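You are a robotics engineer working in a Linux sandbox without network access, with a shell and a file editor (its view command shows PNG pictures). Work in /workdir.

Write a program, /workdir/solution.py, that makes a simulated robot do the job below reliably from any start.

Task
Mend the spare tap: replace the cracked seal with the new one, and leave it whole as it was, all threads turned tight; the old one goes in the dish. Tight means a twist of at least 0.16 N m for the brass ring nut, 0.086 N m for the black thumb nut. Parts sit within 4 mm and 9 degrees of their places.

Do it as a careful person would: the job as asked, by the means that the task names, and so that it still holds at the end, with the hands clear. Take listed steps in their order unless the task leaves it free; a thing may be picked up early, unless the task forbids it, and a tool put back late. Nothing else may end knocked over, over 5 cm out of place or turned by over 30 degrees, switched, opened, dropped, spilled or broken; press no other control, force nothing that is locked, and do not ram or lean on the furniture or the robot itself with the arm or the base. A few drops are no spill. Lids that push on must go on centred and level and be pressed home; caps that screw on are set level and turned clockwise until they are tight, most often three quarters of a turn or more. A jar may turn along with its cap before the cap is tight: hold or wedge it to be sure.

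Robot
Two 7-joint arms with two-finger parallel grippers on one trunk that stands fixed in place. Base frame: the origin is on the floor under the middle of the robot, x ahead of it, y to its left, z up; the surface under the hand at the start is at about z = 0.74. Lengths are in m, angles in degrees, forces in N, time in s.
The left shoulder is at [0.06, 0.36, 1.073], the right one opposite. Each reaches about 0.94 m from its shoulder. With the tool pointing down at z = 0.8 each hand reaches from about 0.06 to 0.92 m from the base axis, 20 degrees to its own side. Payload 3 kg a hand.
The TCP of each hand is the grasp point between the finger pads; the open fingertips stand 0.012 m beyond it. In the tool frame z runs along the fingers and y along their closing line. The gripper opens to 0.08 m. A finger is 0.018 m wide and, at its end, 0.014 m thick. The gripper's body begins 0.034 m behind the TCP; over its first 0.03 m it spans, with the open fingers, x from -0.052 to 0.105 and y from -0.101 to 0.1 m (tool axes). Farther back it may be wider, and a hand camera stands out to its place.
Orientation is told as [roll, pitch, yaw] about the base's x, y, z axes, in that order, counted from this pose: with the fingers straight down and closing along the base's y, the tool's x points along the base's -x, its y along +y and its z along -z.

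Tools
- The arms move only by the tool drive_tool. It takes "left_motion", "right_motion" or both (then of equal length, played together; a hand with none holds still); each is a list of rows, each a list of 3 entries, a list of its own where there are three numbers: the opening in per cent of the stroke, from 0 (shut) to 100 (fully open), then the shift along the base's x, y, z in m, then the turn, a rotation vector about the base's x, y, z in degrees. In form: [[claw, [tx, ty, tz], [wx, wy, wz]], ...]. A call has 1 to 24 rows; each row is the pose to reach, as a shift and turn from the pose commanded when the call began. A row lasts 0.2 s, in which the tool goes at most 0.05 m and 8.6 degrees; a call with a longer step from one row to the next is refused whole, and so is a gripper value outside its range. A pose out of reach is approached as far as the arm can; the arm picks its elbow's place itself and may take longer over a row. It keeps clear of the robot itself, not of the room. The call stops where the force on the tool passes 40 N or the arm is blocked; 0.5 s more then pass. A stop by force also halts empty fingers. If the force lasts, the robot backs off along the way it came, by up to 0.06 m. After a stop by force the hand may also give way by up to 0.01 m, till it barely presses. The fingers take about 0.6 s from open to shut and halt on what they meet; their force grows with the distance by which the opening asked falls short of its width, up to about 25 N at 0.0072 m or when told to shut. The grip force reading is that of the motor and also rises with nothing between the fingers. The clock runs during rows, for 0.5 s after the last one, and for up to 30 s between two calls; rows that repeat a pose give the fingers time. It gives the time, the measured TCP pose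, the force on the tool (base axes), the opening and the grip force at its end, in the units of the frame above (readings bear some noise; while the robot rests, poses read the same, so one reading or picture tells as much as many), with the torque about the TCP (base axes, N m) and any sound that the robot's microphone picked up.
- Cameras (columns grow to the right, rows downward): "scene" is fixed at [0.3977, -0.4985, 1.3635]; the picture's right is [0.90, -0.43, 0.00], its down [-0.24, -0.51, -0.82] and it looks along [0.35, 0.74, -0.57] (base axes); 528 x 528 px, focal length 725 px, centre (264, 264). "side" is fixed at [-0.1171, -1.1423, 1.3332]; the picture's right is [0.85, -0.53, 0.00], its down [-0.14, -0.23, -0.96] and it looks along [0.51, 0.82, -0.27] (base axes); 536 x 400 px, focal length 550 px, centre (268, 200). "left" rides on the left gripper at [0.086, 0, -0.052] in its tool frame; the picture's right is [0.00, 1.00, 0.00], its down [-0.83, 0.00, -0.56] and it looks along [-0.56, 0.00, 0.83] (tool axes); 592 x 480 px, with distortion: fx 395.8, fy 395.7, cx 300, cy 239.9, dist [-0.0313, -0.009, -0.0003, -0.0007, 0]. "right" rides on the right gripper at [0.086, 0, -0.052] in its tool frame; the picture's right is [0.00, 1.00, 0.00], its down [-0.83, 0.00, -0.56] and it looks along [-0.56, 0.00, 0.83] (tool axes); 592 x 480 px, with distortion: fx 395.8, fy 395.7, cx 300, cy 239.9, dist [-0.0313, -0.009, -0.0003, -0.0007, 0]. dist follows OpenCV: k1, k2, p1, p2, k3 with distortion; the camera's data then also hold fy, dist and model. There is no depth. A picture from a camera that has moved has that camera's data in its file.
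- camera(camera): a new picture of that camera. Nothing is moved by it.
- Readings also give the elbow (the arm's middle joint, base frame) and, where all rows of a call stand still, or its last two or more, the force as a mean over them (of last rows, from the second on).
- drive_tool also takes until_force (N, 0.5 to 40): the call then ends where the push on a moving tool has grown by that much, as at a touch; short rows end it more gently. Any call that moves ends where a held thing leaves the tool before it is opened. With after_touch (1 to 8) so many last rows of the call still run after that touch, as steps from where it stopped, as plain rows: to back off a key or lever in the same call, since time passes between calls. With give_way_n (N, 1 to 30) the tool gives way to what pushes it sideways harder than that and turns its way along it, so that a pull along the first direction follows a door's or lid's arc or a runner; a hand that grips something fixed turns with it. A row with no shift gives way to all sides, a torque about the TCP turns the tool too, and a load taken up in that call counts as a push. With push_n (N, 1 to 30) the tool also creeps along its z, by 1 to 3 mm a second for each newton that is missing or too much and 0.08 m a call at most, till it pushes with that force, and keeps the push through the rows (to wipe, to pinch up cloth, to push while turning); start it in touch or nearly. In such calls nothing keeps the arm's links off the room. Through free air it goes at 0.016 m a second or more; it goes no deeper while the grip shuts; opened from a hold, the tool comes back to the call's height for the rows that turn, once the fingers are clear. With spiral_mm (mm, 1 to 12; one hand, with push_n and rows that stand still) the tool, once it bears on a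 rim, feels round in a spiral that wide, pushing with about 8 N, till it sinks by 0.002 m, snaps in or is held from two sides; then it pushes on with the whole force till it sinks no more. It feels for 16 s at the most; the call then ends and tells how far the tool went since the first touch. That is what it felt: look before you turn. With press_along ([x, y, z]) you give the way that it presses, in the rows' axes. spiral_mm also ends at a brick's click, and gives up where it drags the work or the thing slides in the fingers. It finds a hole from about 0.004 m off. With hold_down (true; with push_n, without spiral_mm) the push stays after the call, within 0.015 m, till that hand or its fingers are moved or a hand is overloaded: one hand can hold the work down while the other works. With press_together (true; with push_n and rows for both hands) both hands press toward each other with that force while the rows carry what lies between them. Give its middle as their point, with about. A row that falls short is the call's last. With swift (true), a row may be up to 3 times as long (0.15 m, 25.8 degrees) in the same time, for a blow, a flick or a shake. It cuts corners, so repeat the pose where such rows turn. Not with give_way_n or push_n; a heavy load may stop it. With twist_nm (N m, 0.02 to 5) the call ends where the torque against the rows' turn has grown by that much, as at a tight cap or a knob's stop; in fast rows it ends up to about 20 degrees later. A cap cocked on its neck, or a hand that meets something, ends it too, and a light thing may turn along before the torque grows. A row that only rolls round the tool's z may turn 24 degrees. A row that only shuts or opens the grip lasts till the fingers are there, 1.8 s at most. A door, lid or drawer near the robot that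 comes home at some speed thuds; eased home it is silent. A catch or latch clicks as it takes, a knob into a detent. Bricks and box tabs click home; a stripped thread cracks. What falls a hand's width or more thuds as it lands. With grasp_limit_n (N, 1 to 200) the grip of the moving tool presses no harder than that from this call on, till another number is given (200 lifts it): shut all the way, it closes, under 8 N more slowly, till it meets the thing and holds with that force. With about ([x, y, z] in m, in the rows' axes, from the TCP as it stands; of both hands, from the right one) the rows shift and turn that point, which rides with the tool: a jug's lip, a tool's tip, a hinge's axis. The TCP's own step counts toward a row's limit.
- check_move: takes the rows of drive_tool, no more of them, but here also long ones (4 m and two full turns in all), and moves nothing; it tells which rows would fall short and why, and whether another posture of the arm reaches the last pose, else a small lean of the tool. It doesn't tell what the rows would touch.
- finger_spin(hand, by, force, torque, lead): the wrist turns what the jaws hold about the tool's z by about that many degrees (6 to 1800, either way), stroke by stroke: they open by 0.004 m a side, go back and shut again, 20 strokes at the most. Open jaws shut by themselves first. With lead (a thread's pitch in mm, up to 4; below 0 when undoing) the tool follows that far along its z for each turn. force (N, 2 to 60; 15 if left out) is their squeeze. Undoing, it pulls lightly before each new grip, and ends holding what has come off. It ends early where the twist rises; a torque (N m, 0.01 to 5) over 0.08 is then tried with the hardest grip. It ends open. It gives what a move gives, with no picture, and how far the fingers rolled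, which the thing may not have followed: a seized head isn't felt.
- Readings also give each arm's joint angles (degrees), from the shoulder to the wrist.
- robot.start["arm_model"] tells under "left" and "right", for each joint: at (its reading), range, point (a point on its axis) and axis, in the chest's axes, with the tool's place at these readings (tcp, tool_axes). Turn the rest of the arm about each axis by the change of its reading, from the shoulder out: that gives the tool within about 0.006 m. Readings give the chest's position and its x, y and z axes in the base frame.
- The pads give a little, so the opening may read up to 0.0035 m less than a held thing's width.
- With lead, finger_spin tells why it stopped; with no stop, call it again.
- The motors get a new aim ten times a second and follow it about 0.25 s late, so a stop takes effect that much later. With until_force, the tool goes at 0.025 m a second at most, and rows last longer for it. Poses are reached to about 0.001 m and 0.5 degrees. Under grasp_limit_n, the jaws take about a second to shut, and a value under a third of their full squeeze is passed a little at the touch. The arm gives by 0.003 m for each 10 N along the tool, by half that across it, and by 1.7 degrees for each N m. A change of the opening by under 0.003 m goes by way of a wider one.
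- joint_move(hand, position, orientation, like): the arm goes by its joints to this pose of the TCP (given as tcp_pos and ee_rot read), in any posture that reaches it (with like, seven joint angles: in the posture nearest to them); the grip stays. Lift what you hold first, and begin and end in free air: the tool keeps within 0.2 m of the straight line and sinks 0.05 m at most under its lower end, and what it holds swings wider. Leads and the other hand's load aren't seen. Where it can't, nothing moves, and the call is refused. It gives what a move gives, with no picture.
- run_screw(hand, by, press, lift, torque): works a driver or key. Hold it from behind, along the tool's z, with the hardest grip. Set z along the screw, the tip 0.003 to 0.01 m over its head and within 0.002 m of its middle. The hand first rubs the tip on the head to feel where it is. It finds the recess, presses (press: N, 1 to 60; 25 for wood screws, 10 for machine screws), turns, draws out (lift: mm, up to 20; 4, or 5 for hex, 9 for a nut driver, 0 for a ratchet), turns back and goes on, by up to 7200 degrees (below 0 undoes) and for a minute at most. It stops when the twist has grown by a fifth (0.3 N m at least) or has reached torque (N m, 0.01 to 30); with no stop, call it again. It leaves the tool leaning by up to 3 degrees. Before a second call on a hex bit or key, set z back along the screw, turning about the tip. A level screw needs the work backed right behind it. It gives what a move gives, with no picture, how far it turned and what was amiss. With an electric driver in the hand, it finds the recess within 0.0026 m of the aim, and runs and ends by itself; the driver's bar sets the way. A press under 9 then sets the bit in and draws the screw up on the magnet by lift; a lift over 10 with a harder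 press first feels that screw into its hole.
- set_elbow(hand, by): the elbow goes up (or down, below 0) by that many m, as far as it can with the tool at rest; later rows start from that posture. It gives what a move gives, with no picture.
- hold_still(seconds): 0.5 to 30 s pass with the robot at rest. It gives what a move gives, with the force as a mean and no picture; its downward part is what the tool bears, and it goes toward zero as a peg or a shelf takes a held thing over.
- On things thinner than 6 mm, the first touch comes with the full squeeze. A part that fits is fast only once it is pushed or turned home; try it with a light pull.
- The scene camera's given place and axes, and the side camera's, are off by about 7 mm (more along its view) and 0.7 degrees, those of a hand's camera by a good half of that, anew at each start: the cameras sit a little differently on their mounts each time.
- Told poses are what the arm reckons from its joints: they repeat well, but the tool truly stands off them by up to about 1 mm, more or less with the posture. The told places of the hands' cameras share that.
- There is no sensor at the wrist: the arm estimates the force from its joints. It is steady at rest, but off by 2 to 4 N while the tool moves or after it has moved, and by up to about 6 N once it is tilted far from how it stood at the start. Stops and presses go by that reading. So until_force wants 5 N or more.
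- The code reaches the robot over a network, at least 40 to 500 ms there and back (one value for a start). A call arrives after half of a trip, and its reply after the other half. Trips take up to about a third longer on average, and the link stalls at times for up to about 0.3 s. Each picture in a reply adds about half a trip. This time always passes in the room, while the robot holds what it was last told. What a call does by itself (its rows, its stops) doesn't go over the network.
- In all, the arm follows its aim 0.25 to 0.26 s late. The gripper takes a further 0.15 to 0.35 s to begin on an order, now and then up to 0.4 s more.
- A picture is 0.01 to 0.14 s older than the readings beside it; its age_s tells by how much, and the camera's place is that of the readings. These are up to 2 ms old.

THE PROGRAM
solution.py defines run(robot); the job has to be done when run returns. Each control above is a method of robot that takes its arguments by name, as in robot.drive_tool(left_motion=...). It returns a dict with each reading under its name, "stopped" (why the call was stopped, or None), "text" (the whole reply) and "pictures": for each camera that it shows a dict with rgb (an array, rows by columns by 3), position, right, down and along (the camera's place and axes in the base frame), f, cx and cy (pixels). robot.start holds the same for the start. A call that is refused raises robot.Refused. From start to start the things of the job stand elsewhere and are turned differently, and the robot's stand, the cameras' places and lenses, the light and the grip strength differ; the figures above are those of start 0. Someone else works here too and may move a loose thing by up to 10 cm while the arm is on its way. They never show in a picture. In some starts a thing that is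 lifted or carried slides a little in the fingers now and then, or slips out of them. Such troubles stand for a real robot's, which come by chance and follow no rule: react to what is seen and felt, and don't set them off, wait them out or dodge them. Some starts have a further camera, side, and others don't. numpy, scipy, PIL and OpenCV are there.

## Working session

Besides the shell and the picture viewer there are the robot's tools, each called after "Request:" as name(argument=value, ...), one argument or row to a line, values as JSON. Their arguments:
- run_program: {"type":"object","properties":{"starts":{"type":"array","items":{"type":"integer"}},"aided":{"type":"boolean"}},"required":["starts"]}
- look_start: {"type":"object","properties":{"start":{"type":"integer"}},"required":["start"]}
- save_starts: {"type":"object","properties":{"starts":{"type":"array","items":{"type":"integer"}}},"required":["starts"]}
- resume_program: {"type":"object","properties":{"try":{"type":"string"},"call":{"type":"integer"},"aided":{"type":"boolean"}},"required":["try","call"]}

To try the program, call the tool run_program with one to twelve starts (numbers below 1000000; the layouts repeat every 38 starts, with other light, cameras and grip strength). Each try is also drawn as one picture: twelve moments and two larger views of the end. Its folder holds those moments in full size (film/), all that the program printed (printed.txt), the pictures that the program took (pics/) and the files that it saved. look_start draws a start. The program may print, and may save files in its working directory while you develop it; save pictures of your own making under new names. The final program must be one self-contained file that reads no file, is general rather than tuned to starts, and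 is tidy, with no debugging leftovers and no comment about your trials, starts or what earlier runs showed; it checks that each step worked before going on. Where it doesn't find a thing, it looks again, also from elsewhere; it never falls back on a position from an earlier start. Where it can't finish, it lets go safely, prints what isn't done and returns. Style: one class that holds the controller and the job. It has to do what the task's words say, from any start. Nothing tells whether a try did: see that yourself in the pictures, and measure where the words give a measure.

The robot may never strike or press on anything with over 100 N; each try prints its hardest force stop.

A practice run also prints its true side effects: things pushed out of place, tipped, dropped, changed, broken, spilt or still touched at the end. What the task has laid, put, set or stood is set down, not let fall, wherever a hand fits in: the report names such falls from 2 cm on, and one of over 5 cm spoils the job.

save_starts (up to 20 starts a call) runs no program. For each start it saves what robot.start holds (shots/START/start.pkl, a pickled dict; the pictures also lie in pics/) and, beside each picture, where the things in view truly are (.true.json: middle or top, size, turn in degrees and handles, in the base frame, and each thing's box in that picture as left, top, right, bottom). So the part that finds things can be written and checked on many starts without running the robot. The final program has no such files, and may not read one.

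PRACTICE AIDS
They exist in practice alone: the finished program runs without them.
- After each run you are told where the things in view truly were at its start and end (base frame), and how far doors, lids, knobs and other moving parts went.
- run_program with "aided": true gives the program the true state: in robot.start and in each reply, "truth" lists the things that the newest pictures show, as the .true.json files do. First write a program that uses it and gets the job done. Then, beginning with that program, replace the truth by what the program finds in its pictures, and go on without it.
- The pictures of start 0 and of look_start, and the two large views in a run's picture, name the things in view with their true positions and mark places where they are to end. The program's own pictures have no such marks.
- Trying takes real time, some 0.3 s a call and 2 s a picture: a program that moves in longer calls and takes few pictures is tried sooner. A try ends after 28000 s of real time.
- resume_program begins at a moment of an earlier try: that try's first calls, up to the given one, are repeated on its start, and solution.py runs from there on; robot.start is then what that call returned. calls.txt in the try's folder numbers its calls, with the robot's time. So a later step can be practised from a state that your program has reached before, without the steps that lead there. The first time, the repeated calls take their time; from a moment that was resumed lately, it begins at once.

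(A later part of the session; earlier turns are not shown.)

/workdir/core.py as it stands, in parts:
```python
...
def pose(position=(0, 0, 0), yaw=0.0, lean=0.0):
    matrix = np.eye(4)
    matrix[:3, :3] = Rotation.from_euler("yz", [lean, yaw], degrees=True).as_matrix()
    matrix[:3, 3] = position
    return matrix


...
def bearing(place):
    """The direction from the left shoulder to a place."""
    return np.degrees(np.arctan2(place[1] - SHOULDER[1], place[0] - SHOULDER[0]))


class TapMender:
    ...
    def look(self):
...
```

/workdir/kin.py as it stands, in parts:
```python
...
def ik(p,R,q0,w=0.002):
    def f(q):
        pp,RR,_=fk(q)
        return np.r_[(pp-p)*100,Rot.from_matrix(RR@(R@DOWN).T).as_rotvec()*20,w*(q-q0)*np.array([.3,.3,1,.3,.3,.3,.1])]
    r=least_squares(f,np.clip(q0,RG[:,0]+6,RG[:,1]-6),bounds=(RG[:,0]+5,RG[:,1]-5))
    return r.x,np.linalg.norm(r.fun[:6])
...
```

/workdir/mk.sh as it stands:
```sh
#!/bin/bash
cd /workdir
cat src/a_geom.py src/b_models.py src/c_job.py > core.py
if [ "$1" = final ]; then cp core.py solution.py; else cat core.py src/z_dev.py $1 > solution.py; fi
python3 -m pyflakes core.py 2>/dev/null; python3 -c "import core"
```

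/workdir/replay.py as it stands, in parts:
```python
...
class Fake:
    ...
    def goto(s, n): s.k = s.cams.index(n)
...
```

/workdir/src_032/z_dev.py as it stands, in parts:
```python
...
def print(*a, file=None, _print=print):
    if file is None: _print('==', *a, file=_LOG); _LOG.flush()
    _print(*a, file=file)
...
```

```bash
cd /workdir && cat src/z_dev.py src/y_stress.py; cat t19.py; cat drops.py; cat t8.py; cat replay.py rec.py sub.py lg.sh
```

```text
import pickle as _pk, sys as _sys, time as _time
_LOG = open('log.txt', 'w')
_VIEWS = [0]
def _l(*a):
    print(*a, file=_LOG); _LOG.flush()
def _f(x, k=1): return '[' + ' '.join(f'{v:.{k}f}' for v in x) + ']'
def _p(W): return _f(W[:3, 3] * 1e3) + f' y{yaw_of(W):.1f} t{tilt_of(W):.1f}'
_KEY = {'new seal': 'new seal', 'old seal': 'cracked seal', 'spout': 'swivel spout', 'ring nut': 'brass ring nut', 'dome': 'chrome dome', 'handle': 'chrome handle', 'thumb nut': 'black thumb nut', 'dish': 'dish'}
def _who(n=2):
    f = _sys._getframe(n); out = []
    while f and len(out) < 3:
        if f.f_code.co_name not in ('drive', '<listcomp>', 'persist', 'run', 'call', '_fit', '<genexpr>'): out.append(f.f_code.co_name)
        f = f.f_back
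    return '<'.join(out)
class _Proxy:
    def __init__(s, r):
        s.r = r; s.start = r.start; s.Refused = r.Refused; s.n = 0; s.seen = {}; s.rec = open('rec.pkl', 'wb'); s.dump('start', {}, r.start)
    def dump(s, name, kw, rep):
        rep = dict(rep); P = {}
        for k, p in (rep.get('pictures') or {}).items():
            if k == 'left' and name == 'camera': P[k] = {**p, 'rgb': cv2.imencode('.png', p['rgb'])[1]}
        rep['pictures'] = P
        _pk.dump((name, kw, rep), s.rec); s.rec.flush()
    def __getattr__(s, name):
        def call(**kw):
            s.n += 1
            try: rep = getattr(s.r, name)(**kw)
            except Exception as e:
                _l(f'#{s.n} {name} REFUSED {e}'); raise
            s.dump(name, kw, rep)
            o = {k: (len(v) if 'motion' in k else v) for k, v in kw.items() if k not in ('hand', 'camera')}
            o = ' '.join(f'{k[:5]}={v}' for k, v in o.items())
            if name == 'camera': _VIEWS[0] = s.n; _l(f"#{s.n} LOOK {_who()}")
            else:
                ex = [l for l in rep['text'].split('\n') if l.startswith(('heard', 'fingers rolled'))]
                _l(f"#{s.n} {rep['time']:.0f}s {_who()} {o} p{_f(np.array(rep['left_tcp_pos'])*1e3)} r{_f(rep['left_ee_rot'])} F{_f(rep['left_contact_force'],0)} Tz{rep['left_wrist_torque'][2]:.2f} w{rep['left_grip_width']*1e3:.1f} {ex or ''} {('STOP ' + rep['stopped'][:90]) if rep['stopped'] else ''}")
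            T = rep.get('truth') or []
            for t in (T['things'] if isinstance(T, dict) else T):
                if 'centre' in t:
                    v = (tuple(t['centre']), t.get('yaw'), t.get('tilt'))
                    if s.seen.get(t['name'], v if t['name'] not in _KEY.values() else None) != v: _l(f"      T {t['name']} {_f(np.array(t['centre'])*1e3,0)} y{t.get('yaw')} t{t.get('tilt')} foot {t.get('foot_top_z', [0])[0]}")
                    s.seen[t['name']] = v
            return rep
        return call
_fit0 = fit
_NAMES = {id(v): k for k, v in globals().items() if isinstance(v, np.ndarray)}
def _fit(views, model, guess, spread, search=True):
    W, q = _fit0(views, model, guess, spread, search)
    w = _who()
    if not w.startswith(('survey', 'find_plate')) and (q > 0.22 or not w.startswith('spot')): _l(f"      fit {w.split('<')[0]} {_NAMES.get(id(model))} {_p(W)} q{q:.2f} d{_f((W - guess)[:3, 3]*1e3)}")
    return W, q
fit = _fit
def print(*a, file=None, _print=print):
    if file is None: _print('==', *a, file=_LOG); _LOG.flush()
    _print(*a, file=file)
def run(robot):
    m = TapMender(_Proxy(robot)); t = _time.time(); c = _time.process_time()
    try: m.run()
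    finally:
        _l('tap', m.tap is not None and _p(m.tap), 'mount', _f(m.mount[:3, 3] * 1e3), {k: _p(v) for k, v in m.home.items() if k in ('handle', 'spout')})
        print(f"real {_time.time()-t:.0f}s cpu {_time.process_time()-c:.0f}s sim {m.reading['time']:.0f}s calls {m.robot.n}")


SEED = 0
RATE = 0.014
class _Stress(_Proxy):
    def setup(s, m):
        s.m = m; s.done = set(); s.rng = np.random.default_rng(SEED + int(s.start['pictures']['scene']['rgb'].sum()) % 100000)
    def drive_tool(s, **kw):
        call = _Proxy.__getattr__(s, 'drive_tool'); m = s.m; rows = kw.get('left_motion'); who = _who(1)
        f = _sys._getframe(1); names = []
        while f: names.append(f.f_code.co_name); f = f.f_back
        key = (m.held, 'install' in names)
        lift = names[1] == 'take_from_post'
        if m.held and rows and key not in s.done and (names[1] == 'move' or lift) and s.rng.random() < RATE * len(rows) * (0.3 if lift else 1):
            s.done.add(key); k = int(s.rng.integers(0, len(rows))); k = min(k, 16)
            wide = min(100, 100 * (m.width() + 0.008) / STROKE)
            part = rows[:k] + [[wide, *r[1:]] for r in rows[k:k + 3]]
            part += [[wide, *part[-1][1:]]] * (k + 3 - len(part))
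            _l(f'>> DROP {m.held} at row {k} of {len(rows)} in {names[1:4]}')
            print(f'  >> dropping the {m.held}')
            call(left_motion=part)
            rep = dict(call(left_motion=[[0, [0, 0, 0], [0, 0, 0]]]))
            rep['stopped'] = 'the held thing left the tool; the commanded pose is now the measured one'
            return rep
        return call(**kw)
def run(robot):
    p = _Stress(robot); m = TapMender(p); p.setup(m); t = _time.time(); c = _time.process_time()
    try: m.run()
    finally:
        _l('tap', m.tap is not None and _p(m.tap), 'mount', _f(m.mount[:3, 3] * 1e3))
        print(f"real {_time.time()-t:.0f}s cpu {_time.process_time()-c:.0f}s sim {m.reading['time']:.0f}s calls {m.robot.n}")
import pickle
from replay import *
from core import *
from vt import draw,sheet
import re
ims=[]; V=[]
for run in ['034_start103','034_start111','034_start107','034_start106']:
    m=surveyed(run); R=m.robot.R; k=0
    for n in m.robot.cams[12:]:
        T=truth(R[n][2]).get('black thumb nut')
        if not T or T['centre'][2]>0.83: continue
        cam=np.array(R[n][2]['pictures']['left']['position']); c=np.array(T['centre'])
        if np.linalg.norm(cam-c)>0.26 or R[n][2]['left_grip_width']<0.022: continue
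        m.robot.goto(n); v=m.look(); v.rgb=pic(R[n])['rgb']; uv=project(v,c[None])[0]
        if not(50<uv[0]<540 and 50<uv[1]<340): continue
        V.append((v,T,m.tap,m.grey))
        if k<4:
            x,y=uv.astype(int); im=cv2.resize(v.rgb[y-50:y+50,x-50:x+50,::-1],None,fx=3,fy=3,interpolation=cv2.INTER_CUBIC); im=(255*(im/255.)**0.6).astype(np.uint8)
            cv2.putText(im,f"{run[9:]} #{n} t{T['tilt']}",(3,14),0,0.5,(0,255,255),1); ims.append(im)
        k+=1
pickle.dump(V,open('tv.pkl','wb')); print(len(V))
sheet(ims,'tmp.png',5,300)
import sys,re,glob
KEY={'new seal':'new seal','old seal':'cracked seal','spout':'swivel spout','ring nut':'brass ring nut','dome':'chrome dome','handle':'chrome handle','thumb nut':'black thumb nut'}
for f in sorted(sum([glob.glob(f'/workdir/runs/{p}*/log.txt') for p in sys.argv[1:]], [])):
    L=open(f).read().split('\n'); step=''; tap=re.search(r'^tap \[(\S+) (\S+)',open(f).read(),re.M); tx,ty=(float(tap[1]),float(tap[2])) if tap else (795,115)
    for i,l in enumerate(L):
        if l.startswith('== ') and not l.startswith('==   '): step=l[3:]
        m=re.match(r'>> DROP (.*) at row (\d+) of (\d+)',l); real=re.match(r'==   the (.*) slipped',l) and not any('>> DROP' in x for x in L[i-14:i])
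        if m or real:
            name=m[1] if m else re.match(r'==   the (.*) slipped',l)[1]; calls=0; T=None; P=None; n=None
            j0=i if m else max(k for k in range(i) if L[k].startswith('#'))
            for x in L[j0:]:
                if x.startswith('#'):
                    calls+=1; n=n or x.split()[0]
                    if P is None: P=re.search(r'p\[(\S+) (\S+) (\S+)\]',x)
                    if calls>5: break
                t=re.match(r'\s+T '+KEY[name]+r' \[(\S+) (\S+) (\S+)\] y(\S+) t(\S+) foot (\S+)',x)
                if t: T=t
            print(f.split('/')[3][9:],n,'REAL' if real else '', step[:16],'|',name,P and f'hand({float(P[1])-tx:.0f},{float(P[2])-ty:.0f},{float(P[3])-740:.0f})','->',T and f'({float(T[1])-tx:.0f},{float(T[2])-ty:.0f}) tilt {T[5]} foot {float(T[6])*1e3-740:.0f}')
from mapv import *
import json,glob
def truth(s):
    T={}
    for f in glob.glob(f'/workdir/shots/{s}/pics/*.true.json'):
        d=json.load(open(f)); d=d['things'] if isinstance(d,dict) else d
        for t in d: T[t['name']]=t
    return T
def layout(s):
    m=load('030_start0'); T=truth(s); tap=np.r_[T['black thumb nut']['centre'][:2],0.74]; d=tap-m.tap[:3,3]; d[2]=0
    m.bench=m.bench+d; m.ground=cKDTree(m.ground.data+d[:2])
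    wall=np.stack(np.meshgrid([0.09,0.1],np.arange(-.36,.3,.01),np.arange(0,.17,.02)),-1).reshape(-1,3)+tap
    m.clutter=np.vstack([m.clutter+d,wall]); m.bench=m.bench[m.bench[:,0]<tap[0]+0.045]; m.tap=pose(tap)
    for D in (m.home,m.mounted):
        for k in D: D[k]=nudged(D[k],[*d,0,0,0])
    dish=T.get('dish') or T.get('dish inside')
    if dish is not None and 'centre' not in dish: dish={**dish,'centre':dish.get('top') or dish.get('position'),'yaw':dish.get('yaw',-90)}
    if dish is None or 'new seal' not in T: return None
    m.lying={'dish':pose([*dish['centre'][:2],.74],dish['yaw']),'new seal':pose([*T['new seal']['centre'][:2],.74])}
    return m
def gr(m,n,hs):
    c=m.choose_grasp(n,hs)
    return (0,None) if c is None else (room(m.obstacles(n),placed(c[0]@c[1].hand,hand_points(c[1].open))),c[1])
def sim(m):
    t=time.time(); m.reserve_places(); R={}; snap=None
    for n in STACK+['old seal']:
        h=THINGS[n].grips[0]; m.mounted.pop(n)
        w=m.choose_place(n,h.hand,h,RIM_GRIP if n=='old seal' else None); R[n[:3]]=(room(m.obstacles(n),placed(w,THINGS[n].model[:,:3])),room(m.obstacles(n),placed(w@h.hand,hand_points(h.open)))); m.lying[n]=w
    snap=plot(m,[m.reserved['seal']])[100:460,120:800]
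    R['rim']=(gr(m,'old seal',[RIM_GRIP])[0],); m.lying.pop('old seal'); m.grasp=RIM_GRIP.hand
    w=m.place_in_dish(); R['dish']=(room(m.obstacles('dish'),placed(w@m.grasp,hand_points(RIM_GRIP.open))),gap(w,raised(m.lying['dish'],.004))[0]*MM)
    r,_=gr(m,'new seal',SEAL_GRIPS[:1]); r2,h=gr(m,'new seal',SEAL_GRIPS); R['new']=(r,r2,tilt_of(h.hand)*MM if h else -1)
    if not r and h is not None:
        w=m.choose_place('new seal',h.hand,h,SEAL_GRIPS[0]); m.lying['new seal']=w; R['lean']=(gr(m,'new seal',SEAL_GRIPS[:1])[0],)
    return ' '.join(k+':'+'/'.join(str(round(x*1e3)) for x in v) for k,v in R.items())+f' {time.time()-t:.0f}s',snap
if __name__=='__main__':
    ims=[]
    for s in eval(sys.argv[1]):
        m=layout(s)
        if m is None: print(s,'no truth'); continue
        tap=m.tap[:2,3]; pre=f"{s} {tap} seal{np.round((m.lying['new seal'][:2,3]-tap)*1e3)} dish{np.round((m.lying['dish'][:2,3]-tap)*1e3)}"
        try: r,im=sim(m); ims.append(im); print(pre,r,flush=True)
        except RuntimeError as e: print(pre,e,flush=True)
    pickle.dump(ims,open(sys.argv[2],'wb'))
"""Run the survey of core.TapMender on a run's recorded pictures (no robot)."""
import core, numpy as np, sys, time
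from rec import *
class Fake:
    class Refused(Exception): pass
    def __init__(s, run):
        s.R = records(run); s.start = s.R[0][2]; s.cams = [i for i, r in enumerate(s.R) if r[0] == 'camera']; s.k = 0
    def camera(s, **kw):
        r = s.R[s.cams[s.k]]; s.k += 1
        return {**r[2], 'pictures': {'left': pic(r)}}
    def goto(s, n): s.k = s.cams.index(n)
def truth(rep):
    T = rep.get('truth') or []; T = T['things'] if isinstance(T, dict) else T
    return {t['name']: t for t in T}
def surveyed(run):
    m = core.TapMender(Fake(run)); m.views = None
    cal = m.calibrate; m.scores = []
    def c(views, model, doubt):
        q = cal(views, model, doubt); m.scores.append(round(float(q), 2)); m.views = views
        return q
    m.calibrate = c
    m.move = m.travel = m.touch_tap = lambda *a: None
    try: m.survey()
    except RuntimeError as e: m.err = e
    else: m.err = None
    return m
if __name__ == '__main__':
    for run in sys.argv[1:]:
        t = time.time(); m = surveyed(run); print(run, m.scores, np.round(m.tap[:3, 3] * 1e3, 1), np.round(m.mount[:3, 3] * 1e3, 1), m.err, {k: np.round(v[:2, 3] * 1e3) for k, v in m.lying.items()}, [round(float(core.yaw_of(m.home[k])), 1) for k in ('spout', 'handle')], round(time.time() - t, 1), flush=True)
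import pickle, cv2, numpy as np
def records(run):
    out=[]; f=open(f'/workdir/runs/{run}/rec.pkl','rb')
    while True:
        try: out.append(pickle.load(f))
        except Exception: break
    return out
def pic(r):
    p=dict(r[2]['pictures']['left']); p['rgb']=cv2.imdecode(p['rgb'],1); return p
def sub(path, pairs):
    s=open(path).read()
    for a,b in pairs:
        assert s.count(a)==1,(s.count(a),a)
        s=s.replace(a,b)
    open(path,'w').write(s)
def between(path,a,b,new):
    s=open(path).read(); assert s.count(a)==1,(s.count(a),a); i=s.index(a); j=s.index(b,i+1); open(path,'w').write(s[:i]+new+s[j:])
#!/bin/bash
# lg.sh run from to
grep -v "fit spot" /workdir/runs/$1/log.txt | sed -n "/$2/,/${3:-ZZZZ}/p" | sed 's/<<module>//; s/<_run_code//; s/stopped in row/row/; s/(left hand): the force on the tool changed by as much as was asked.*/touch/; s/left_=/n/; s/until=7.0//; s/measure_grasp/mg/; s/      / /; s/\.0\b//g; s/ foot / f/; s/chrome //; s/black //; s/brass //; s/swivel //; s/  */ /g; s/<[a-z_]*<[a-z_]* / /' | cut -c1-${W:-150}
```

```bash
cd /workdir && python3 drops.py 02 030 031 032 033; echo; python3 drops.py 034; ls runs | tail -50 | tr '\n' ' '; df -h /workdir | tail -1
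```

```text
24 #81 REAL take off the rin | ring nut hand(-23,29,107) -> (-1,-0) tilt 0 foot 95
8 #91 REAL take off the rin | ring nut hand(-29,-19,100) -> (-0,-1) tilt 0 foot 95
0 #82 REAL take off the rin | ring nut hand(-44,160,170) -> (-7,51) tilt 0 foot 16
17 #245 REAL fit the handle | handle hand(-150,19,45) -> (-164,-7) tilt 0 foot 0
37 #66 REAL take off the dom | dome hand(-189,-110,88) -> (-193,-102) tilt 0 foot 0
0 #81 REAL take off the rin | ring nut hand(0,-2,136) -> (0,-1) tilt 0 foot 95

100 #124  put the old seal | old seal hand(-112,122,113) -> (-152,57) tilt 180 foot 4
101 #53  take off the han | handle hand(-121,24,170) -> (-149,51) tilt 0 foot 0
101 #67  take off the dom | dome hand(-172,-163,170) -> (-93,-86) tilt 0 foot 0
101 #110  take off the spo | spout hand(-31,-46,102) -> (-38,-54) tilt 2 foot 36
101 #152 REAL clear round the  | dome hand(-200,290,90) -> (-690,169) tilt 180 foot -740
102 #40  take off the thu | thumb nut hand(-200,-20,90) -> (188,27) tilt 0 foot -740
103 #40  take off the thu | thumb nut hand(-120,137,170) -> (-169,20) tilt 180 foot 0
103 #139  put the old seal | old seal hand(-51,172,113) -> (-47,161) tilt 0 foot 4
103 #206  fit the spout | spout hand(-168,262,62) -> (-171,255) tilt 0 foot 0
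103 #273  fit the dome | dome hand(0,0,169) -> (-1,1) tilt 0 foot 100
104 #85  take off the rin | ring nut hand(-181,320,121) -> (-186,333) tilt 0 foot 0
104 #241  fit the dome | dome hand(-200,150,139) -> (-199,151) tilt 0 foot 0
105 #159  fit the new seal | new seal hand(-36,17,172) -> (-79,52) tilt 0 foot 0
106 #40  take off the thu | thumb nut hand(-10,159,129) -> (-127,249) tilt 0 foot 0
106 #140  put the old seal | old seal hand(-109,117,93) -> (-114,140) tilt 0 foot 4
107 #40  take off the thu | thumb nut hand(-111,11,169) -> (-75,227) tilt 180 foot 0
107 #86  take off the rin | ring nut hand(-4,55,174) -> (0,-1) tilt 0 foot 95
107 #216  fit the spout | spout hand(-132,302,188) -> (-138,299) tilt 0 foot 0
107 #284  fit the dome | dome hand(-144,122,169) -> (-197,167) tilt 0 foot 0
107 #352  fit the thumb nu | thumb nut hand(0,-1,165) -> (-45,-202) tilt 0 foot 0
108 #108  take off the old | old seal hand(-2,4,62) -> (-1,-0) tilt 0 foot 31
109 #53  take off the han | handle hand(-150,-200,90) -> (-157,-165) tilt 0 foot 0
109 #155  fit the new seal | new seal hand(-50,189,90) -> (-49,208) tilt 0 foot 0
110 #153  fit the new seal | new seal hand(-143,76,46) -> (-140,71) tilt 0 foot 0
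110 #186 REAL fit the spout | spout hand(-139,-77,187) -> (-173,-96) tilt 0 foot 0
110 #202  fit the spout | spout hand(-145,-78,188) -> (-165,-102) tilt 0 foot 0
110 #268 REAL fit the dome | dome hand(-111,-1,45) -> (-109,-2) tilt 0 foot 0
111 #40  take off the thu | thumb nut hand(-120,-38,169) -> (-53,-102) tilt 180 foot 0
111 #87  take off the han | handle hand(-140,260,90) -> (-176,268) tilt 0 foot 0
111 #117  take off the rin | ring nut hand(-190,170,89) -> (-190,170) tilt 0 foot 0
111 #131  take off the spo | spout hand(-53,284,188) -> (-53,198) tilt 119 foot -16
029_start7 030_start0 030_start10 030_start13 030_start14 030_start15 030_start2 030_start24 030_start3 030_start36 030_start5 030_start6 030_start8 031_start24 032_start0 032_start16 032_start17 032_start18 032_start19 032_start21 032_start22 032_start24 032_start3 032_start33 032_start37 032_start74 033_start0 033_start19 033_start22 033_start3 033_start39 033_start42 033_start45 033_start47 033_start49 033_start50 033_start58 033_start61 034_start100 034_start101 034_start102 034_start103 034_start104 034_start105 034_start106 034_start107 034_start108 034_start109 034_start110 034_start111 /dev/vda        252G  4.8G   77G   6% /
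```

```bash
cd /workdir && W=130 ./lg.sh 033_start3 "take off the thumb" "take off the dome" 2>/dev/null | head -80; ls runs | grep 033 | tr '\n' ' '
```

```text
== take off the thumb nut
#31 81s move n18 p[795.8 113.3 909.9] r[0 0.2 -59.7] F[0 -1 -0] Tz0.22 w49.6 
#32 LOOK look<take_from_post<take
 fit match THUMB [795.6 113.1 864.6] y-0 t0.3 q0.58 d[-0 -0 -0.4]
#33 82s move n3 p[796 113 900] r[0 0.2 -59.7] F[1 -1 -1] Tz0.28 w35.7 
#34 84s feel n6 p[795.7 112.9 879.5] r[0.2 0.1 -60.1] F[1 -1 0] Tz0.15 w35.7 
#35 150s spin by=-1200 lead=-1 torqu=0.7 p[795 113.9 881.6] r[0 0 90.6] F[1 -1 -0] Tz0.19 w32.2 ['fingers rolled: -870'] 
 T handle [761 115 857] y-90 t1 f0.85
 T thumb nut [795 115 873] y58 t0 f0.866
#36 224s spin by=-1200 lead=-1 torqu=0.7 p[795 113.7 883.4] r[-0.4 0.8 90.1] F[1 -0 -1] Tz0.03 w31.9 ['fingers rolled: -900'] 
 T thumb nut [795 115 875] y-125 t0 f0.868
#37 270s spin by=-1200 lead=-1 torqu=0.7 p[795.4 113.6 890] r[-0.5 0.5 89.8] F[-0 -1 -2] Tz-0.07 w20 ['fingers rolled: -540'] STOP
 T thumb nut [795 115 881] y54 t1 f0.874
#38 271s shut n1 grasp=200 p[795.4 113.6 889.9] r[-0.5 0.5 89.8] F[-0 -1 -2] Tz-0.06 w19.7 
#39 272s take_from_post n5 until=14 p[795.2 114 910.8] r[-0.5 0.5 89.8] F[-1 -2 -1] Tz-0.11 w19.7 
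 T thumb nut [795 115 902] y54 t1 f0.895
#40 279s move n17 p[796 393.6 831.1] r[-0.1 0 0.6] F[-0 0 -1] Tz0.10 w19.7 
 T thumb nut [796 395 822] y-35 t1 f0.815
#41 LOOK look<set_down<park
 fit match THUMB [797.5 393 815.9] y0.6 t0.6 q0.59 d[1.5 -0.5 -0.8]
 fit match THUMB [797.7 393 815.7] y0.6 t0.9 q0.62 d[1.7 -0.5 -1]
 fit match THUMB [797.8 393 815.7] y0.6 t0.9 q0.61 d[0.1 -0 -0]
#42 280s move n3 p[793.8 394.5 780.1] r[-0.2 -0.5 0.1] F[1 0 -2] Tz0.20 w19.7 
 T thumb nut [794 395 771] y-36 t1 f0.764
#43 282s feel n7 p[793.6 394.2 755.9] r[-0.2 -0.5 0.1] F[1 -1 1] Tz0.31 w19.7 STOP row 7 touch
 T thumb nut [794 395 747] y-36 t0 f0.74
#44 283s set_opening n1 p[793.6 394.2 755.8] r[-0.2 -0.5 0.1] F[1 -1 0] Tz0.31 w35.7 
#45 285s move n3 p[793.8 393.8 831.1] r[-0.2 -0.5 0.1] F[2 -1 0] Tz0.12 w35.7 
#46 LOOK look<park<remove
 fit match THUMB [794.9 393.4 740.9] y0 t0 q0.55 d[-0.7 0.2 -0.1]
 fit match THUMB [795 393.4 740.6] y-0 t0.3 q0.55 d[-0.6 0.2 -0.3]
 fit match THUMB [795 393.3 740.7] y-0 t0.5 q0.55 d[-0.6 0.1 -0.3]
 fit match THUMB [795 393.3 740.7] y-0 t0.5 q0.55 d[-0 -0 0]
== take off the handle
#47 288s move n12 p[795.1 112.3 909.6] r[0.1 -0.1 -0.1] F[2 -0 -0] Tz0.11 w49.9 
#48 LOOK look<take_from_post<take
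 fit match HANDLE [796.3 113 852.7] y-179.3 t2.1 q0.51 d[0.7 -0.2 -0.3]
#49 289s move n3 p[795.7 113.7 887.3] r[0.1 -0.1 0.8] F[1 0 -0] Tz0.00 w42.9 
#50 291s feel n6 p[795.5 113.1 867] r[0.1 -0.1 0.8] F[0 -1 -0] Tz0.26 w42.9 
#51 293s shut n1 grasp=200 p[795.7 113.5 866.9] r[0.1 -0.1 0.8] F[0 -1 0] Tz0.20 w27 
 T handle [761 115 857] y-90 t2 f0.85
#52 295s take_from_post n9 until=14 p[796 113.5 910.4] r[0.1 -0.2 0.8] F[1 -2 -2] Tz0.03 w27 
 T handle [761 115 901] y-90 t2 f0.893
#53 299s move n9 p[665.6 193.8 829.7] r[0.4 -0.3 20] F[0 -0 -1] Tz0.22 w27 
 T handle [632 183 820] y-71 t2 f0.813
#54 LOOK look<set_down<park
 fit match HANDLE [666.1 193.1 815.6] y-161.2 t1 q0.40 d[0.4 -0.4 -0.2]
 fit match HANDLE [666.6 193.3 815.3] y-161 t2 q0.45 d[0.9 -0.3 -0.4]
 fit match HANDLE [666.6 193.3 815.3] y-161 t2 q0.45 d[0 0 -0]
#55 300s move n3 p[665 194.2 779.8] r[0.5 1.8 21] F[0 -1 -2] Tz0.08 w27 
 T handle [632 183 772] y-70 t0 f0.765
#56 302s feel n7 p[664.7 193.5 754.7] r[0.6 1.8 21] F[-0 -1 -1] Tz0.36 w27 
 T handle [632 183 746] y-70 t0 f0.74
#57 303s set_opening n1 p[664.7 193.5 754.7] r[0.6 1.8 21] F[-0 -1 -0] Tz0.35 w43.2 
#58 304s move n3 p[665.1 193.9 830.1] r[0.5 1.8 21] F[-1 0 -2] Tz0.09 w43.2 
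#59 LOOK look<park<remove
 fit match HANDLE [664.6 192.5 740.7] y-160.3 t0 q0.56 d[-1 -0.7 -0.3]
 fit match HANDLE [665.4 192.8 739.6] y-160.4 t1.2 q0.58 d[-0.2 -0.4 -1.4]
 fit match HANDLE [665.6 192.9 739.4] y-160.4 t1.5 q0.58 d[-0 -0.3 -1.6]
 fit match HANDLE [665.6 192.9 739.4] y-160.4 t1.5 q0.58 d[0 0 -0]
 fit resembles LEVER [664.6 192.5 740.9] y-160.3 t0 q0.55 d[-0 -0 -0.1]
== take off the dome
033_start0 033_start19 033_start22 033_start3 033_start39 033_start42 033_start45 033_start47 033_start49 033_start50 033_start58 033_start61 
```

```bash
cd /workdir && sed -i "s/ or R\[n\]\[2\]\['left_grip_width'\]<0.022//" t19.py && python3 - <<'E'
import re
s=open('/workdir/t19.py').read()
s=s.replace("m.robot.goto(n); v=m.look();","w=[R[j][2]['left_grip_width'] for j in range(n) if 'left_grip_width' in R[j][2]][-1]\n        if w<0.022: continue\n        m.reading={**m.reading,**[R[j][2] for j in range(n) if 'left_grip_width' in R[j][2]][-1]}\n        m.robot.goto(n); v=m.look();")
open('/workdir/t19.py','w').write(s)
E
./mk.sh && timeout 550 python3 t19.py
```

```text
35
```

View /workdir/tmp.png

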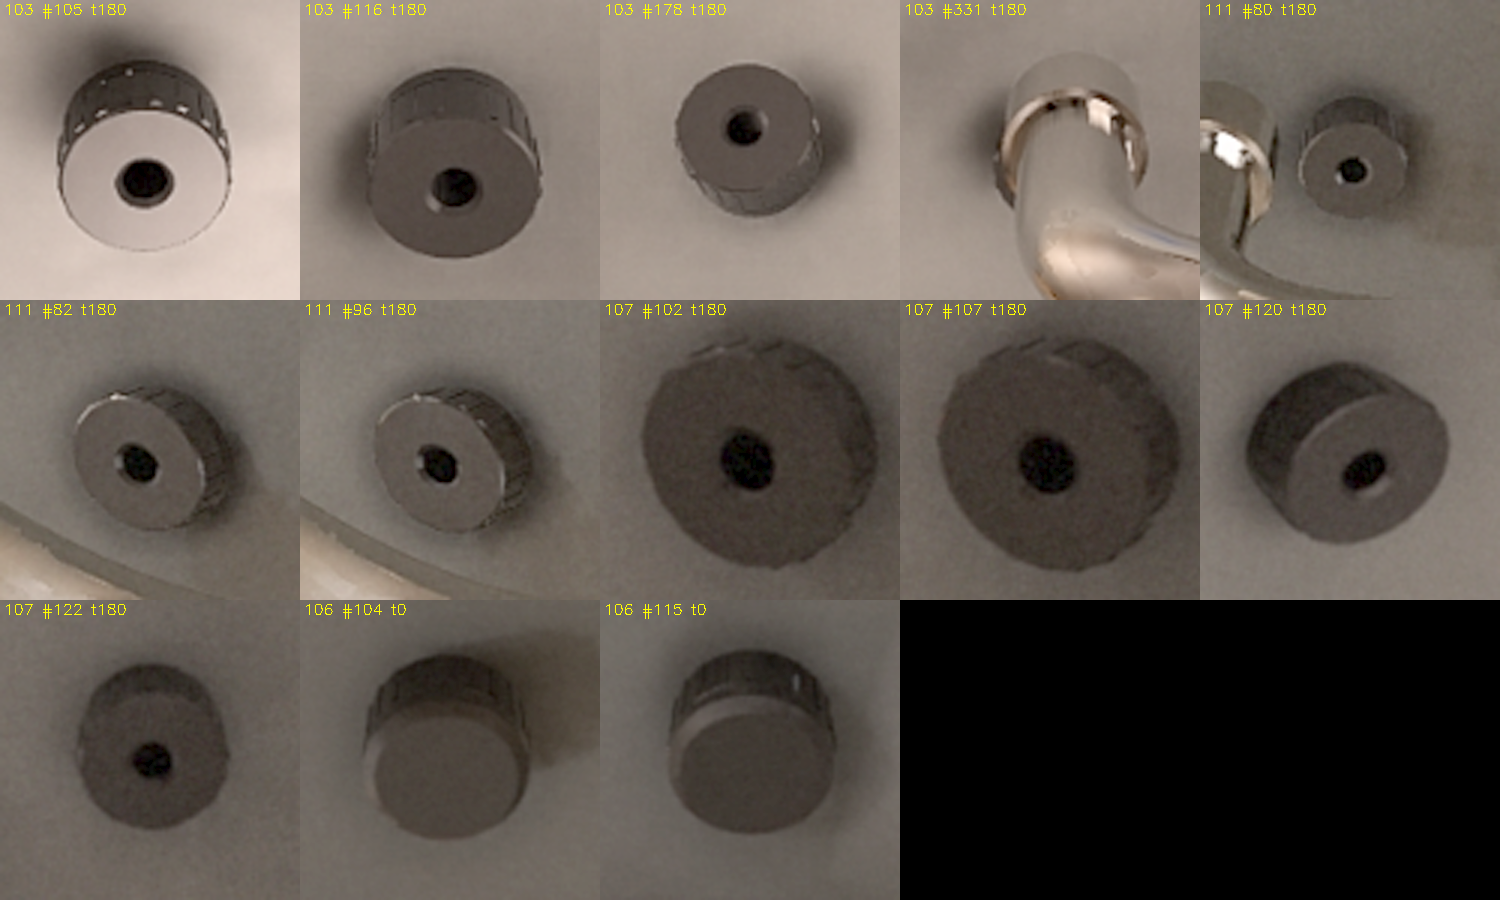

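```bash
cd /workdir && cat kin.py; cat mapv.py; cat t15.py
```

```text
import numpy as np, pickle
from scipy.spatial.transform import Rotation as Rot
from scipy.optimize import least_squares
DOWN = np.diag([-1.0, 1.0, -1.0])
st=pickle.load(open('/workdir/shots/1/start.pkl','rb'))
M=st['arm_model']['left']; chest=np.array(st['chest position'])
AT=np.array(M['at']); RG=np.array(M['range']); PT=np.array(M['point']); AX=np.array(M['axis']); AX/=np.linalg.norm(AX,axis=1)[:,None]
def fk(q):
    R=np.eye(3); t=np.zeros(3); J=[]
    Rs=Rot.from_rotvec(AX*np.radians(np.array(q)-AT)[:,None]).as_matrix()
    for i in range(7):
        J.append((R@PT[i]+t+chest,R@AX[i]))
        t=t+R@(PT[i]-Rs[i]@PT[i]); R=R@Rs[i]
    return R@np.array(M['tcp'])+t+chest, R@np.array(M['tool_axes']).T, J
def lean(heading,tilt):
    "fingers point along heading; camera side up"
    return (Rot.from_euler('z',heading+180,degrees=True)*Rot.from_euler('y',tilt,degrees=True)).as_matrix()
def ik(p,R,q0,w=0.002):
    def f(q):
        pp,RR,_=fk(q)
        return np.r_[(pp-p)*100,Rot.from_matrix(RR@(R@DOWN).T).as_rotvec()*20,w*(q-q0)*np.array([.3,.3,1,.3,.3,.3,.1])]
    r=least_squares(f,np.clip(q0,RG[:,0]+6,RG[:,1]-6),bounds=(RG[:,0]+5,RG[:,1]-5))
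    return r.x,np.linalg.norm(r.fun[:6])
if __name__=='__main__':
    np.set_printoptions(precision=0,suppress=True,linewidth=150)
    print((lean(0,50)@DOWN).round(2).tolist())
    for p in ([0.795,0.115,0.785],[0.845,0.215,0.785],[0.795,0.215,0.89],[0.78,0.35,0.756],[0.68,0.15,0.756]):
        for h in (-90,-60,-40,-20,0,20,40,60,90):
            q,e=ik(np.array(p),lean(h,50),np.array([15,45,0,90,0,20,(h-180+15) if h>-50 else h+195.]))
            print(p,h,q,round(e,2))
import sys,pickle,time
from types import SimpleNamespace
import core
from core import *
def load(run):
    m=TapMender.__new__(TapMender); m.__dict__=pickle.load(open(f'runs/{run}/state.pkl','rb')); return m
def plot(m,extra=[],S=1000):
    im=np.full((560,900,3),255,np.uint8)
    def P(p): return (int((0.6-p[1])*S),int((1.0-p[0])*S))
    for p in m.bench: cv2.circle(im,P(p),2,(170,230,170),-1)
    for p in m.clutter[np.argsort(m.clutter[:,2])]: cv2.circle(im,P(p),4,(0,int(max(0,220-(p[2]-.74)*1400)),255),-1)
    for n,w in {**m.lying,**m.mounted,'plate':m.tap}.items():
        for p in placed(w,THINGS[n].model[:,:3]): cv2.circle(im,P(p),1,(200,0,0),-1)
    for pts in extra:
        for p in pts: im[np.clip(P(p)[1],0,559),np.clip(P(p)[0],0,899)]=0
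    return im
def plan(m,verbose=True):
    t=time.time(); m.reserve_places(); out=[]
    for n in STACK+['old seal']:
        h=THINGS[n].grips[0]; m.mounted.pop(n)
        w=m.choose_place(n,h.hand,h); m.lying[n]=w
        out.append(f'{n} {np.round(w[:2,3],3)} h{yaw_of(w@h.hand):.0f}')
    rooms={}
    for n,hs in [('old seal',[RIM_GRIP]),('new seal',SEAL_GRIPS[:1]),('new seal',SEAL_GRIPS)]+[(n,THINGS[n].grips[:1]) for n in STACK[::-1]]:
        st,h,r=m.choose_grasp(n,hs); rooms[n+str(len(hs))]=round(r*1e3)
    if verbose: print(out,rooms,round(time.time()-t,1))
    return rooms
if __name__=='__main__':
    ims=[]
    for r in sys.argv[1:]:
        m=load(r); plan(m); ims.append(plot(m,[m.reserved['old seal']]))
    cv2.imwrite('m.png',np.hstack(ims))
# share of landing places from which each part can be taken
import sys; sys.argv=['x']+sys.argv[1:]
from t8 import *
s=int(sys.argv[1]); m=layout(s); m.reserve_places(); rng=np.random.default_rng(0); ims=[]
for n in STACK+['old seal']:
    h=THINGS[n].grips[0]; m.mounted.pop(n); im=plot(m,S=1000); bad=tot=0; first=0
    ob=m.obstacles('plate'); obp=m.obstacles(); use={}
    while tot<130:
        p=m.tap[:3,3]+(np.r_[rng.uniform(-.22,.07),rng.uniform(-.2,.3),0] if tot%2 else np.r_[rng.uniform(-.09,.07),rng.uniform(-.11,.11),0]); w=pose(p,rng.uniform(0,360)); w[2,3]=m.floor(n,w)
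        pts=placed(w,THINGS[n].model[:,:3]); pts[:,2]+=0.003
        o=ob if w[2,3]>m.tap[2,3]+.01 else obp
        if not (pts[:,2]>o[cells(pts)][:,0]).all(): continue
        m.lying[n]=w; c=m.choose_grasp(n,THINGS[n].grips); tot+=1; bad+=c is None; m.lying.pop(n)
        k=-1 if c is None else [g is c[1] for g in THINGS[n].grips].index(True); use[k]=use.get(k,0)+1
        cv2.circle(im,(int((0.6-p[1])*1000),int((1.0-p[0])*1000)),4,(0,0,0) if c is None else (0,150,0),-1)
    print(n,bad,'/',tot,sorted(use.items()),flush=True); ims.append(im[100:460,150:750])
    m.lying[n]=m.choose_place(n,h.hand,h,RIM_GRIP if n=='old seal' else None)
cv2.imwrite('tmp.png',np.vstack([np.hstack(ims[:3]),np.hstack(ims[3:])]))
```

```bash
cd /workdir && cat > t20.py <<'E'
from kin import *
import core
np.set_printoptions(precision=0,suppress=True,linewidth=150)
print(RG.tolist())
for p in ([0.66,0.15,0.756],[0.66,0.3,0.756],[0.66,0.0,0.756],[0.78,0.33,0.756]):
    b=core.bearing(np.array(p))
    for yaw in (120,90,70,40,0,-40,-90,-130,-160,-190):
        out=[]
        for ln in (-22,0,35,50):
            R=core.pose(yaw=yaw,lean=ln)[:3,:3]
            q,e=ik(np.array(p),R,np.array([15,35,0,90,0,40,np.clip(-yaw+b,-160,160)*1.0]))
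            q2,e2=ik(np.array(p),R,np.array([15,35,0,90,0,40,np.clip(yaw-b,-160,160)*1.0]))
            if e2<e: q,e=q2,e2
            out.append(f"{ln}:{'ok ' if e<0.15 else 'NO '}q5={q[4]:.0f},q6={q[5]:.0f},q7={q[6]:.0f}")
        print(p[:2],yaw,' | '.join(out))
E
timeout 500 python3 t20.py
```

```text
[[-164.0, 164.0], [-99.0, 99.0], [-164.0, 164.0], [6.0, 174.0], [-164.0, 164.0], [-33.0, 179.0], [-209.0, 119.0]]
[0.66, 0.15] 120 -22:ok q5=-22,q6=62,q7=-204 | 0:ok q5=-27,q6=35,q7=-204 | 35:ok q5=88,q6=20,q7=56 | 50:ok q5=109,q6=34,q7=33
[0.66, 0.15] 90 -22:ok q5=6,q6=46,q7=114 | 0:ok q5=-0,q6=32,q7=110 | 35:ok q5=59,q6=37,q7=53 | 50:ok q5=72,q6=50,q7=40
[0.66, 0.15] 70 -22:ok q5=-23,q6=37,q7=114 | 0:ok q5=-0,q6=32,q7=90 | 35:ok q5=45,q6=50,q7=48 | 50:ok q5=53,q6=63,q7=41
[0.66, 0.15] 40 -22:ok q5=-45,q6=24,q7=102 | 0:ok q5=-0,q6=32,q7=60 | 35:ok q5=27,q6=68,q7=36 | 50:ok q5=32,q6=86,q7=35
[0.66, 0.15] 0 -22:ok q5=-34,q6=2,q7=54 | 0:ok q5=-0,q6=32,q7=20 | 35:ok q5=8,q6=87,q7=13 | 50:NO q5=1,q6=114,q7=18
[0.66, 0.15] -40 -22:ok q5=35,q6=2,q7=-55 | 0:ok q5=-0,q6=32,q7=-20 | 35:ok q5=-9,q6=86,q7=-14 | 50:NO q5=-1,q6=114,q7=-20
[0.66, 0.15] -90 -22:ok q5=40,q6=30,q7=-109 | 0:ok q5=-0,q6=32,q7=-70 | 35:ok q5=-34,q6=62,q7=-41 | 50:ok q5=-40,q6=77,q7=-38
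[0.66, 0.15] -130 -22:ok q5=24,q6=49,q7=-133 | 0:ok q5=-0,q6=32,q7=-110 | 35:ok q5=-60,q6=37,q7=-53 | 50:ok q5=-74,q6=49,q7=-40
[0.66, 0.15] -160 -22:ok q5=13,q6=61,q7=-152 | 0:ok q5=-0,q6=32,q7=-140 | 35:ok q5=-90,q6=20,q7=-56 | 50:ok q5=-112,q6=34,q7=-33
[0.66, 0.15] -190 -22:ok q5=3,q6=66,q7=-173 | 0:ok q5=-0,q6=32,q7=-170 | 35:ok q5=-126,q6=6,q7=-55 | 50:NO q5=0,q6=-28,q7=-147
[0.66, 0.3] 120 -22:ok q5=-41,q6=59,q7=-204 | 0:ok q5=18,q6=29,q7=114 | 35:ok q5=80,q6=28,q7=50 | 50:ok q5=95,q6=42,q7=33
[0.66, 0.3] 90 -22:ok q5=-12,q6=35,q7=114 | 0:ok q5=1,q6=28,q7=95 | 35:ok q5=52,q6=44,q7=46 | 50:ok q5=61,q6=58,q7=37
[0.66, 0.3] 70 -22:ok q5=-39,q6=29,q7=114 | 0:ok q5=1,q6=28,q7=75 | 35:ok q5=39,q6=56,q7=40 | 50:ok q5=45,q6=71,q7=35
[0.66, 0.3] 40 -22:ok q5=-56,q6=15,q7=98 | 0:ok q5=1,q6=28,q7=45 | 35:ok q5=22,q6=71,q7=27 | 50:ok q5=26,q6=91,q7=27
[0.66, 0.3] 0 -22:ok q5=7,q6=-7,q7=2 | 0:ok q5=1,q6=28,q7=5 | 35:ok q5=3,q6=82,q7=3 | 50:ok q5=4,q6=112,q7=4
[0.66, 0.3] -40 -22:ok q5=62,q6=10,q7=-92 | 0:ok q5=1,q6=28,q7=-35 | 35:ok q5=-15,q6=76,q7=-21 | 50:ok q5=-19,q6=98,q7=-22
[0.66, 0.3] -90 -22:ok q5=39,q6=34,q7=-121 | 0:ok q5=1,q6=28,q7=-85 | 35:ok q5=-43,q6=51,q7=-43 | 50:ok q5=-51,q6=65,q7=-37
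[0.66, 0.3] -130 -22:ok q5=21,q6=51,q7=-144 | 0:ok q5=1,q6=28,q7=-125 | 35:ok q5=-77,q6=28,q7=-50 | 50:ok q5=-92,q6=41,q7=-33
[0.66, 0.3] -160 -22:ok q5=10,q6=59,q7=-163 | 0:ok q5=1,q6=28,q7=-155 | 35:ok q5=-114,q6=14,q7=-47 | 50:ok q5=-135,q6=30,q7=-22
[0.66, 0.3] -190 -22:ok q5=-1,q6=62,q7=-183 | 0:ok q5=1,q6=28,q7=-185 | 35:ok q5=-8,q6=-27,q7=-178 | 50:NO q5=-0,q6=-28,q7=-197
[0.66, 0.0] 120 -22:ok q5=-10,q6=76,q7=-202 | 0:ok q5=-9,q6=41,q7=-204 | 35:ok q5=81,q6=12,q7=74 | 50:ok q5=118,q6=24,q7=38
[0.66, 0.0] 90 -22:ok q5=29,q6=66,q7=114 | 0:ok q5=12,q6=41,q7=114 | 35:ok q5=58,q6=32,q7=67 | 50:ok q5=77,q6=42,q7=48
[0.66, 0.0] 70 -22:ok q5=-9,q6=51,q7=114 | 0:ok q5=-1,q6=40,q7=102 | 35:ok q5=45,q6=47,q7=60 | 50:ok q5=58,q6=57,q7=50
[0.66, 0.0] 40 -22:ok q5=-34,q6=37,q7=102 | 0:ok q5=-1,q6=40,q7=72 | 35:ok q5=29,q6=70,q7=48 | 50:ok q5=37,q6=87,q7=47
[0.66, 0.0] 0 -22:ok q5=-35,q6=15,q7=64 | 0:ok q5=-1,q6=40,q7=32 | 35:NO q5=1,q6=99,q7=28 | 50:NO q5=0,q6=105,q7=30
[0.66, 0.0] -40 -22:ok q5=8,q6=6,q7=-18 | 0:ok q5=-1,q6=40,q7=-8 | 35:NO q5=-0,q6=101,q7=-8 | 50:NO q5=-0,q6=107,q7=-9
[0.66, 0.0] -90 -22:ok q5=34,q6=29,q7=-91 | 0:ok q5=-1,q6=40,q7=-58 | 35:ok q5=-25,q6=80,q7=-42 | 50:NO q5=-2,q6=98,q7=-51
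[0.66, 0.0] -130 -22:ok q5=24,q6=52,q7=-120 | 0:ok q5=-1,q6=40,q7=-98 | 35:ok q5=-46,q6=49,q7=-59 | 50:ok q5=-58,q6=60,q7=-49
[0.66, 0.0] -160 -22:ok q5=15,q6=67,q7=-141 | 0:ok q5=-1,q6=40,q7=-128 | 35:ok q5=-66,q6=28,q7=-68 | 50:ok q5=-88,q6=38,q7=-46
[0.66, 0.0] -190 -22:ok q5=6,q6=78,q7=-163 | 0:ok q5=-1,q6=40,q7=-158 | 35:ok q5=-90,q6=8,q7=-75 | 50:ok q5=32,q6=-28,q7=-171
[0.78, 0.33] 120 -22:ok q5=37,q6=73,q7=114 | 0:ok q5=16,q6=45,q7=114 | 35:ok q5=57,q6=33,q7=70 | 50:ok q5=78,q6=42,q7=51
[0.78, 0.33] 90 -22:ok q5=-25,q6=51,q7=114 | 0:ok q5=1,q6=44,q7=92 | 35:ok q5=40,q6=56,q7=59 | 50:ok q5=51,q6=67,q7=52
[0.78, 0.33] 70 -22:ok q5=-30,q6=39,q7=99 | 0:ok q5=1,q6=44,q7=72 | 35:ok q5=30,q6=73,q7=51 | 50:ok q5=36,q6=94,q7=54
[0.78, 0.33] 40 -22:ok q5=-32,q6=22,q7=72 | 0:ok q5=1,q6=44,q7=42 | 35:NO q5=1,q6=94,q7=38 | 50:NO q5=0,q6=100,q7=40
[0.78, 0.33] 0 -22:ok q5=-0,q6=8,q7=3 | 0:ok q5=1,q6=44,q7=2 | 35:NO q5=0,q6=98,q7=2 | 50:NO q5=0,q6=105,q7=2
[0.78, 0.33] -40 -22:ok q5=33,q6=20,q7=-69 | 0:ok q5=1,q6=44,q7=-38 | 35:NO q5=-1,q6=95,q7=-34 | 50:NO q5=-0,q6=101,q7=-36
[0.78, 0.33] -90 -22:ok q5=28,q6=49,q7=-111 | 0:ok q5=1,q6=44,q7=-88 | 35:ok q5=-36,q6=60,q7=-58 | 50:ok q5=-46,q6=72,q7=-52
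[0.78, 0.33] -130 -22:ok q5=16,q6=71,q7=-139 | 0:ok q5=1,q6=44,q7=-128 | 35:ok q5=-59,q6=29,q7=-72 | 50:ok q5=-82,q6=38,q7=-50
[0.78, 0.33] -160 -22:ok q5=7,q6=87,q7=-161 | 0:ok q5=1,q6=44,q7=-158 | 35:ok q5=-78,q6=7,q7=-83 | 50:ok q5=51,q6=-28,q7=-195
[0.78, 0.33] -190 -22:NO q5=-1,q6=92,q7=-187 | 0:ok q5=1,q6=44,q7=-188 | 35:ok q5=-16,q6=-11,q7=-177 | 50:NO q5=-0,q6=-28,q7=-204
```

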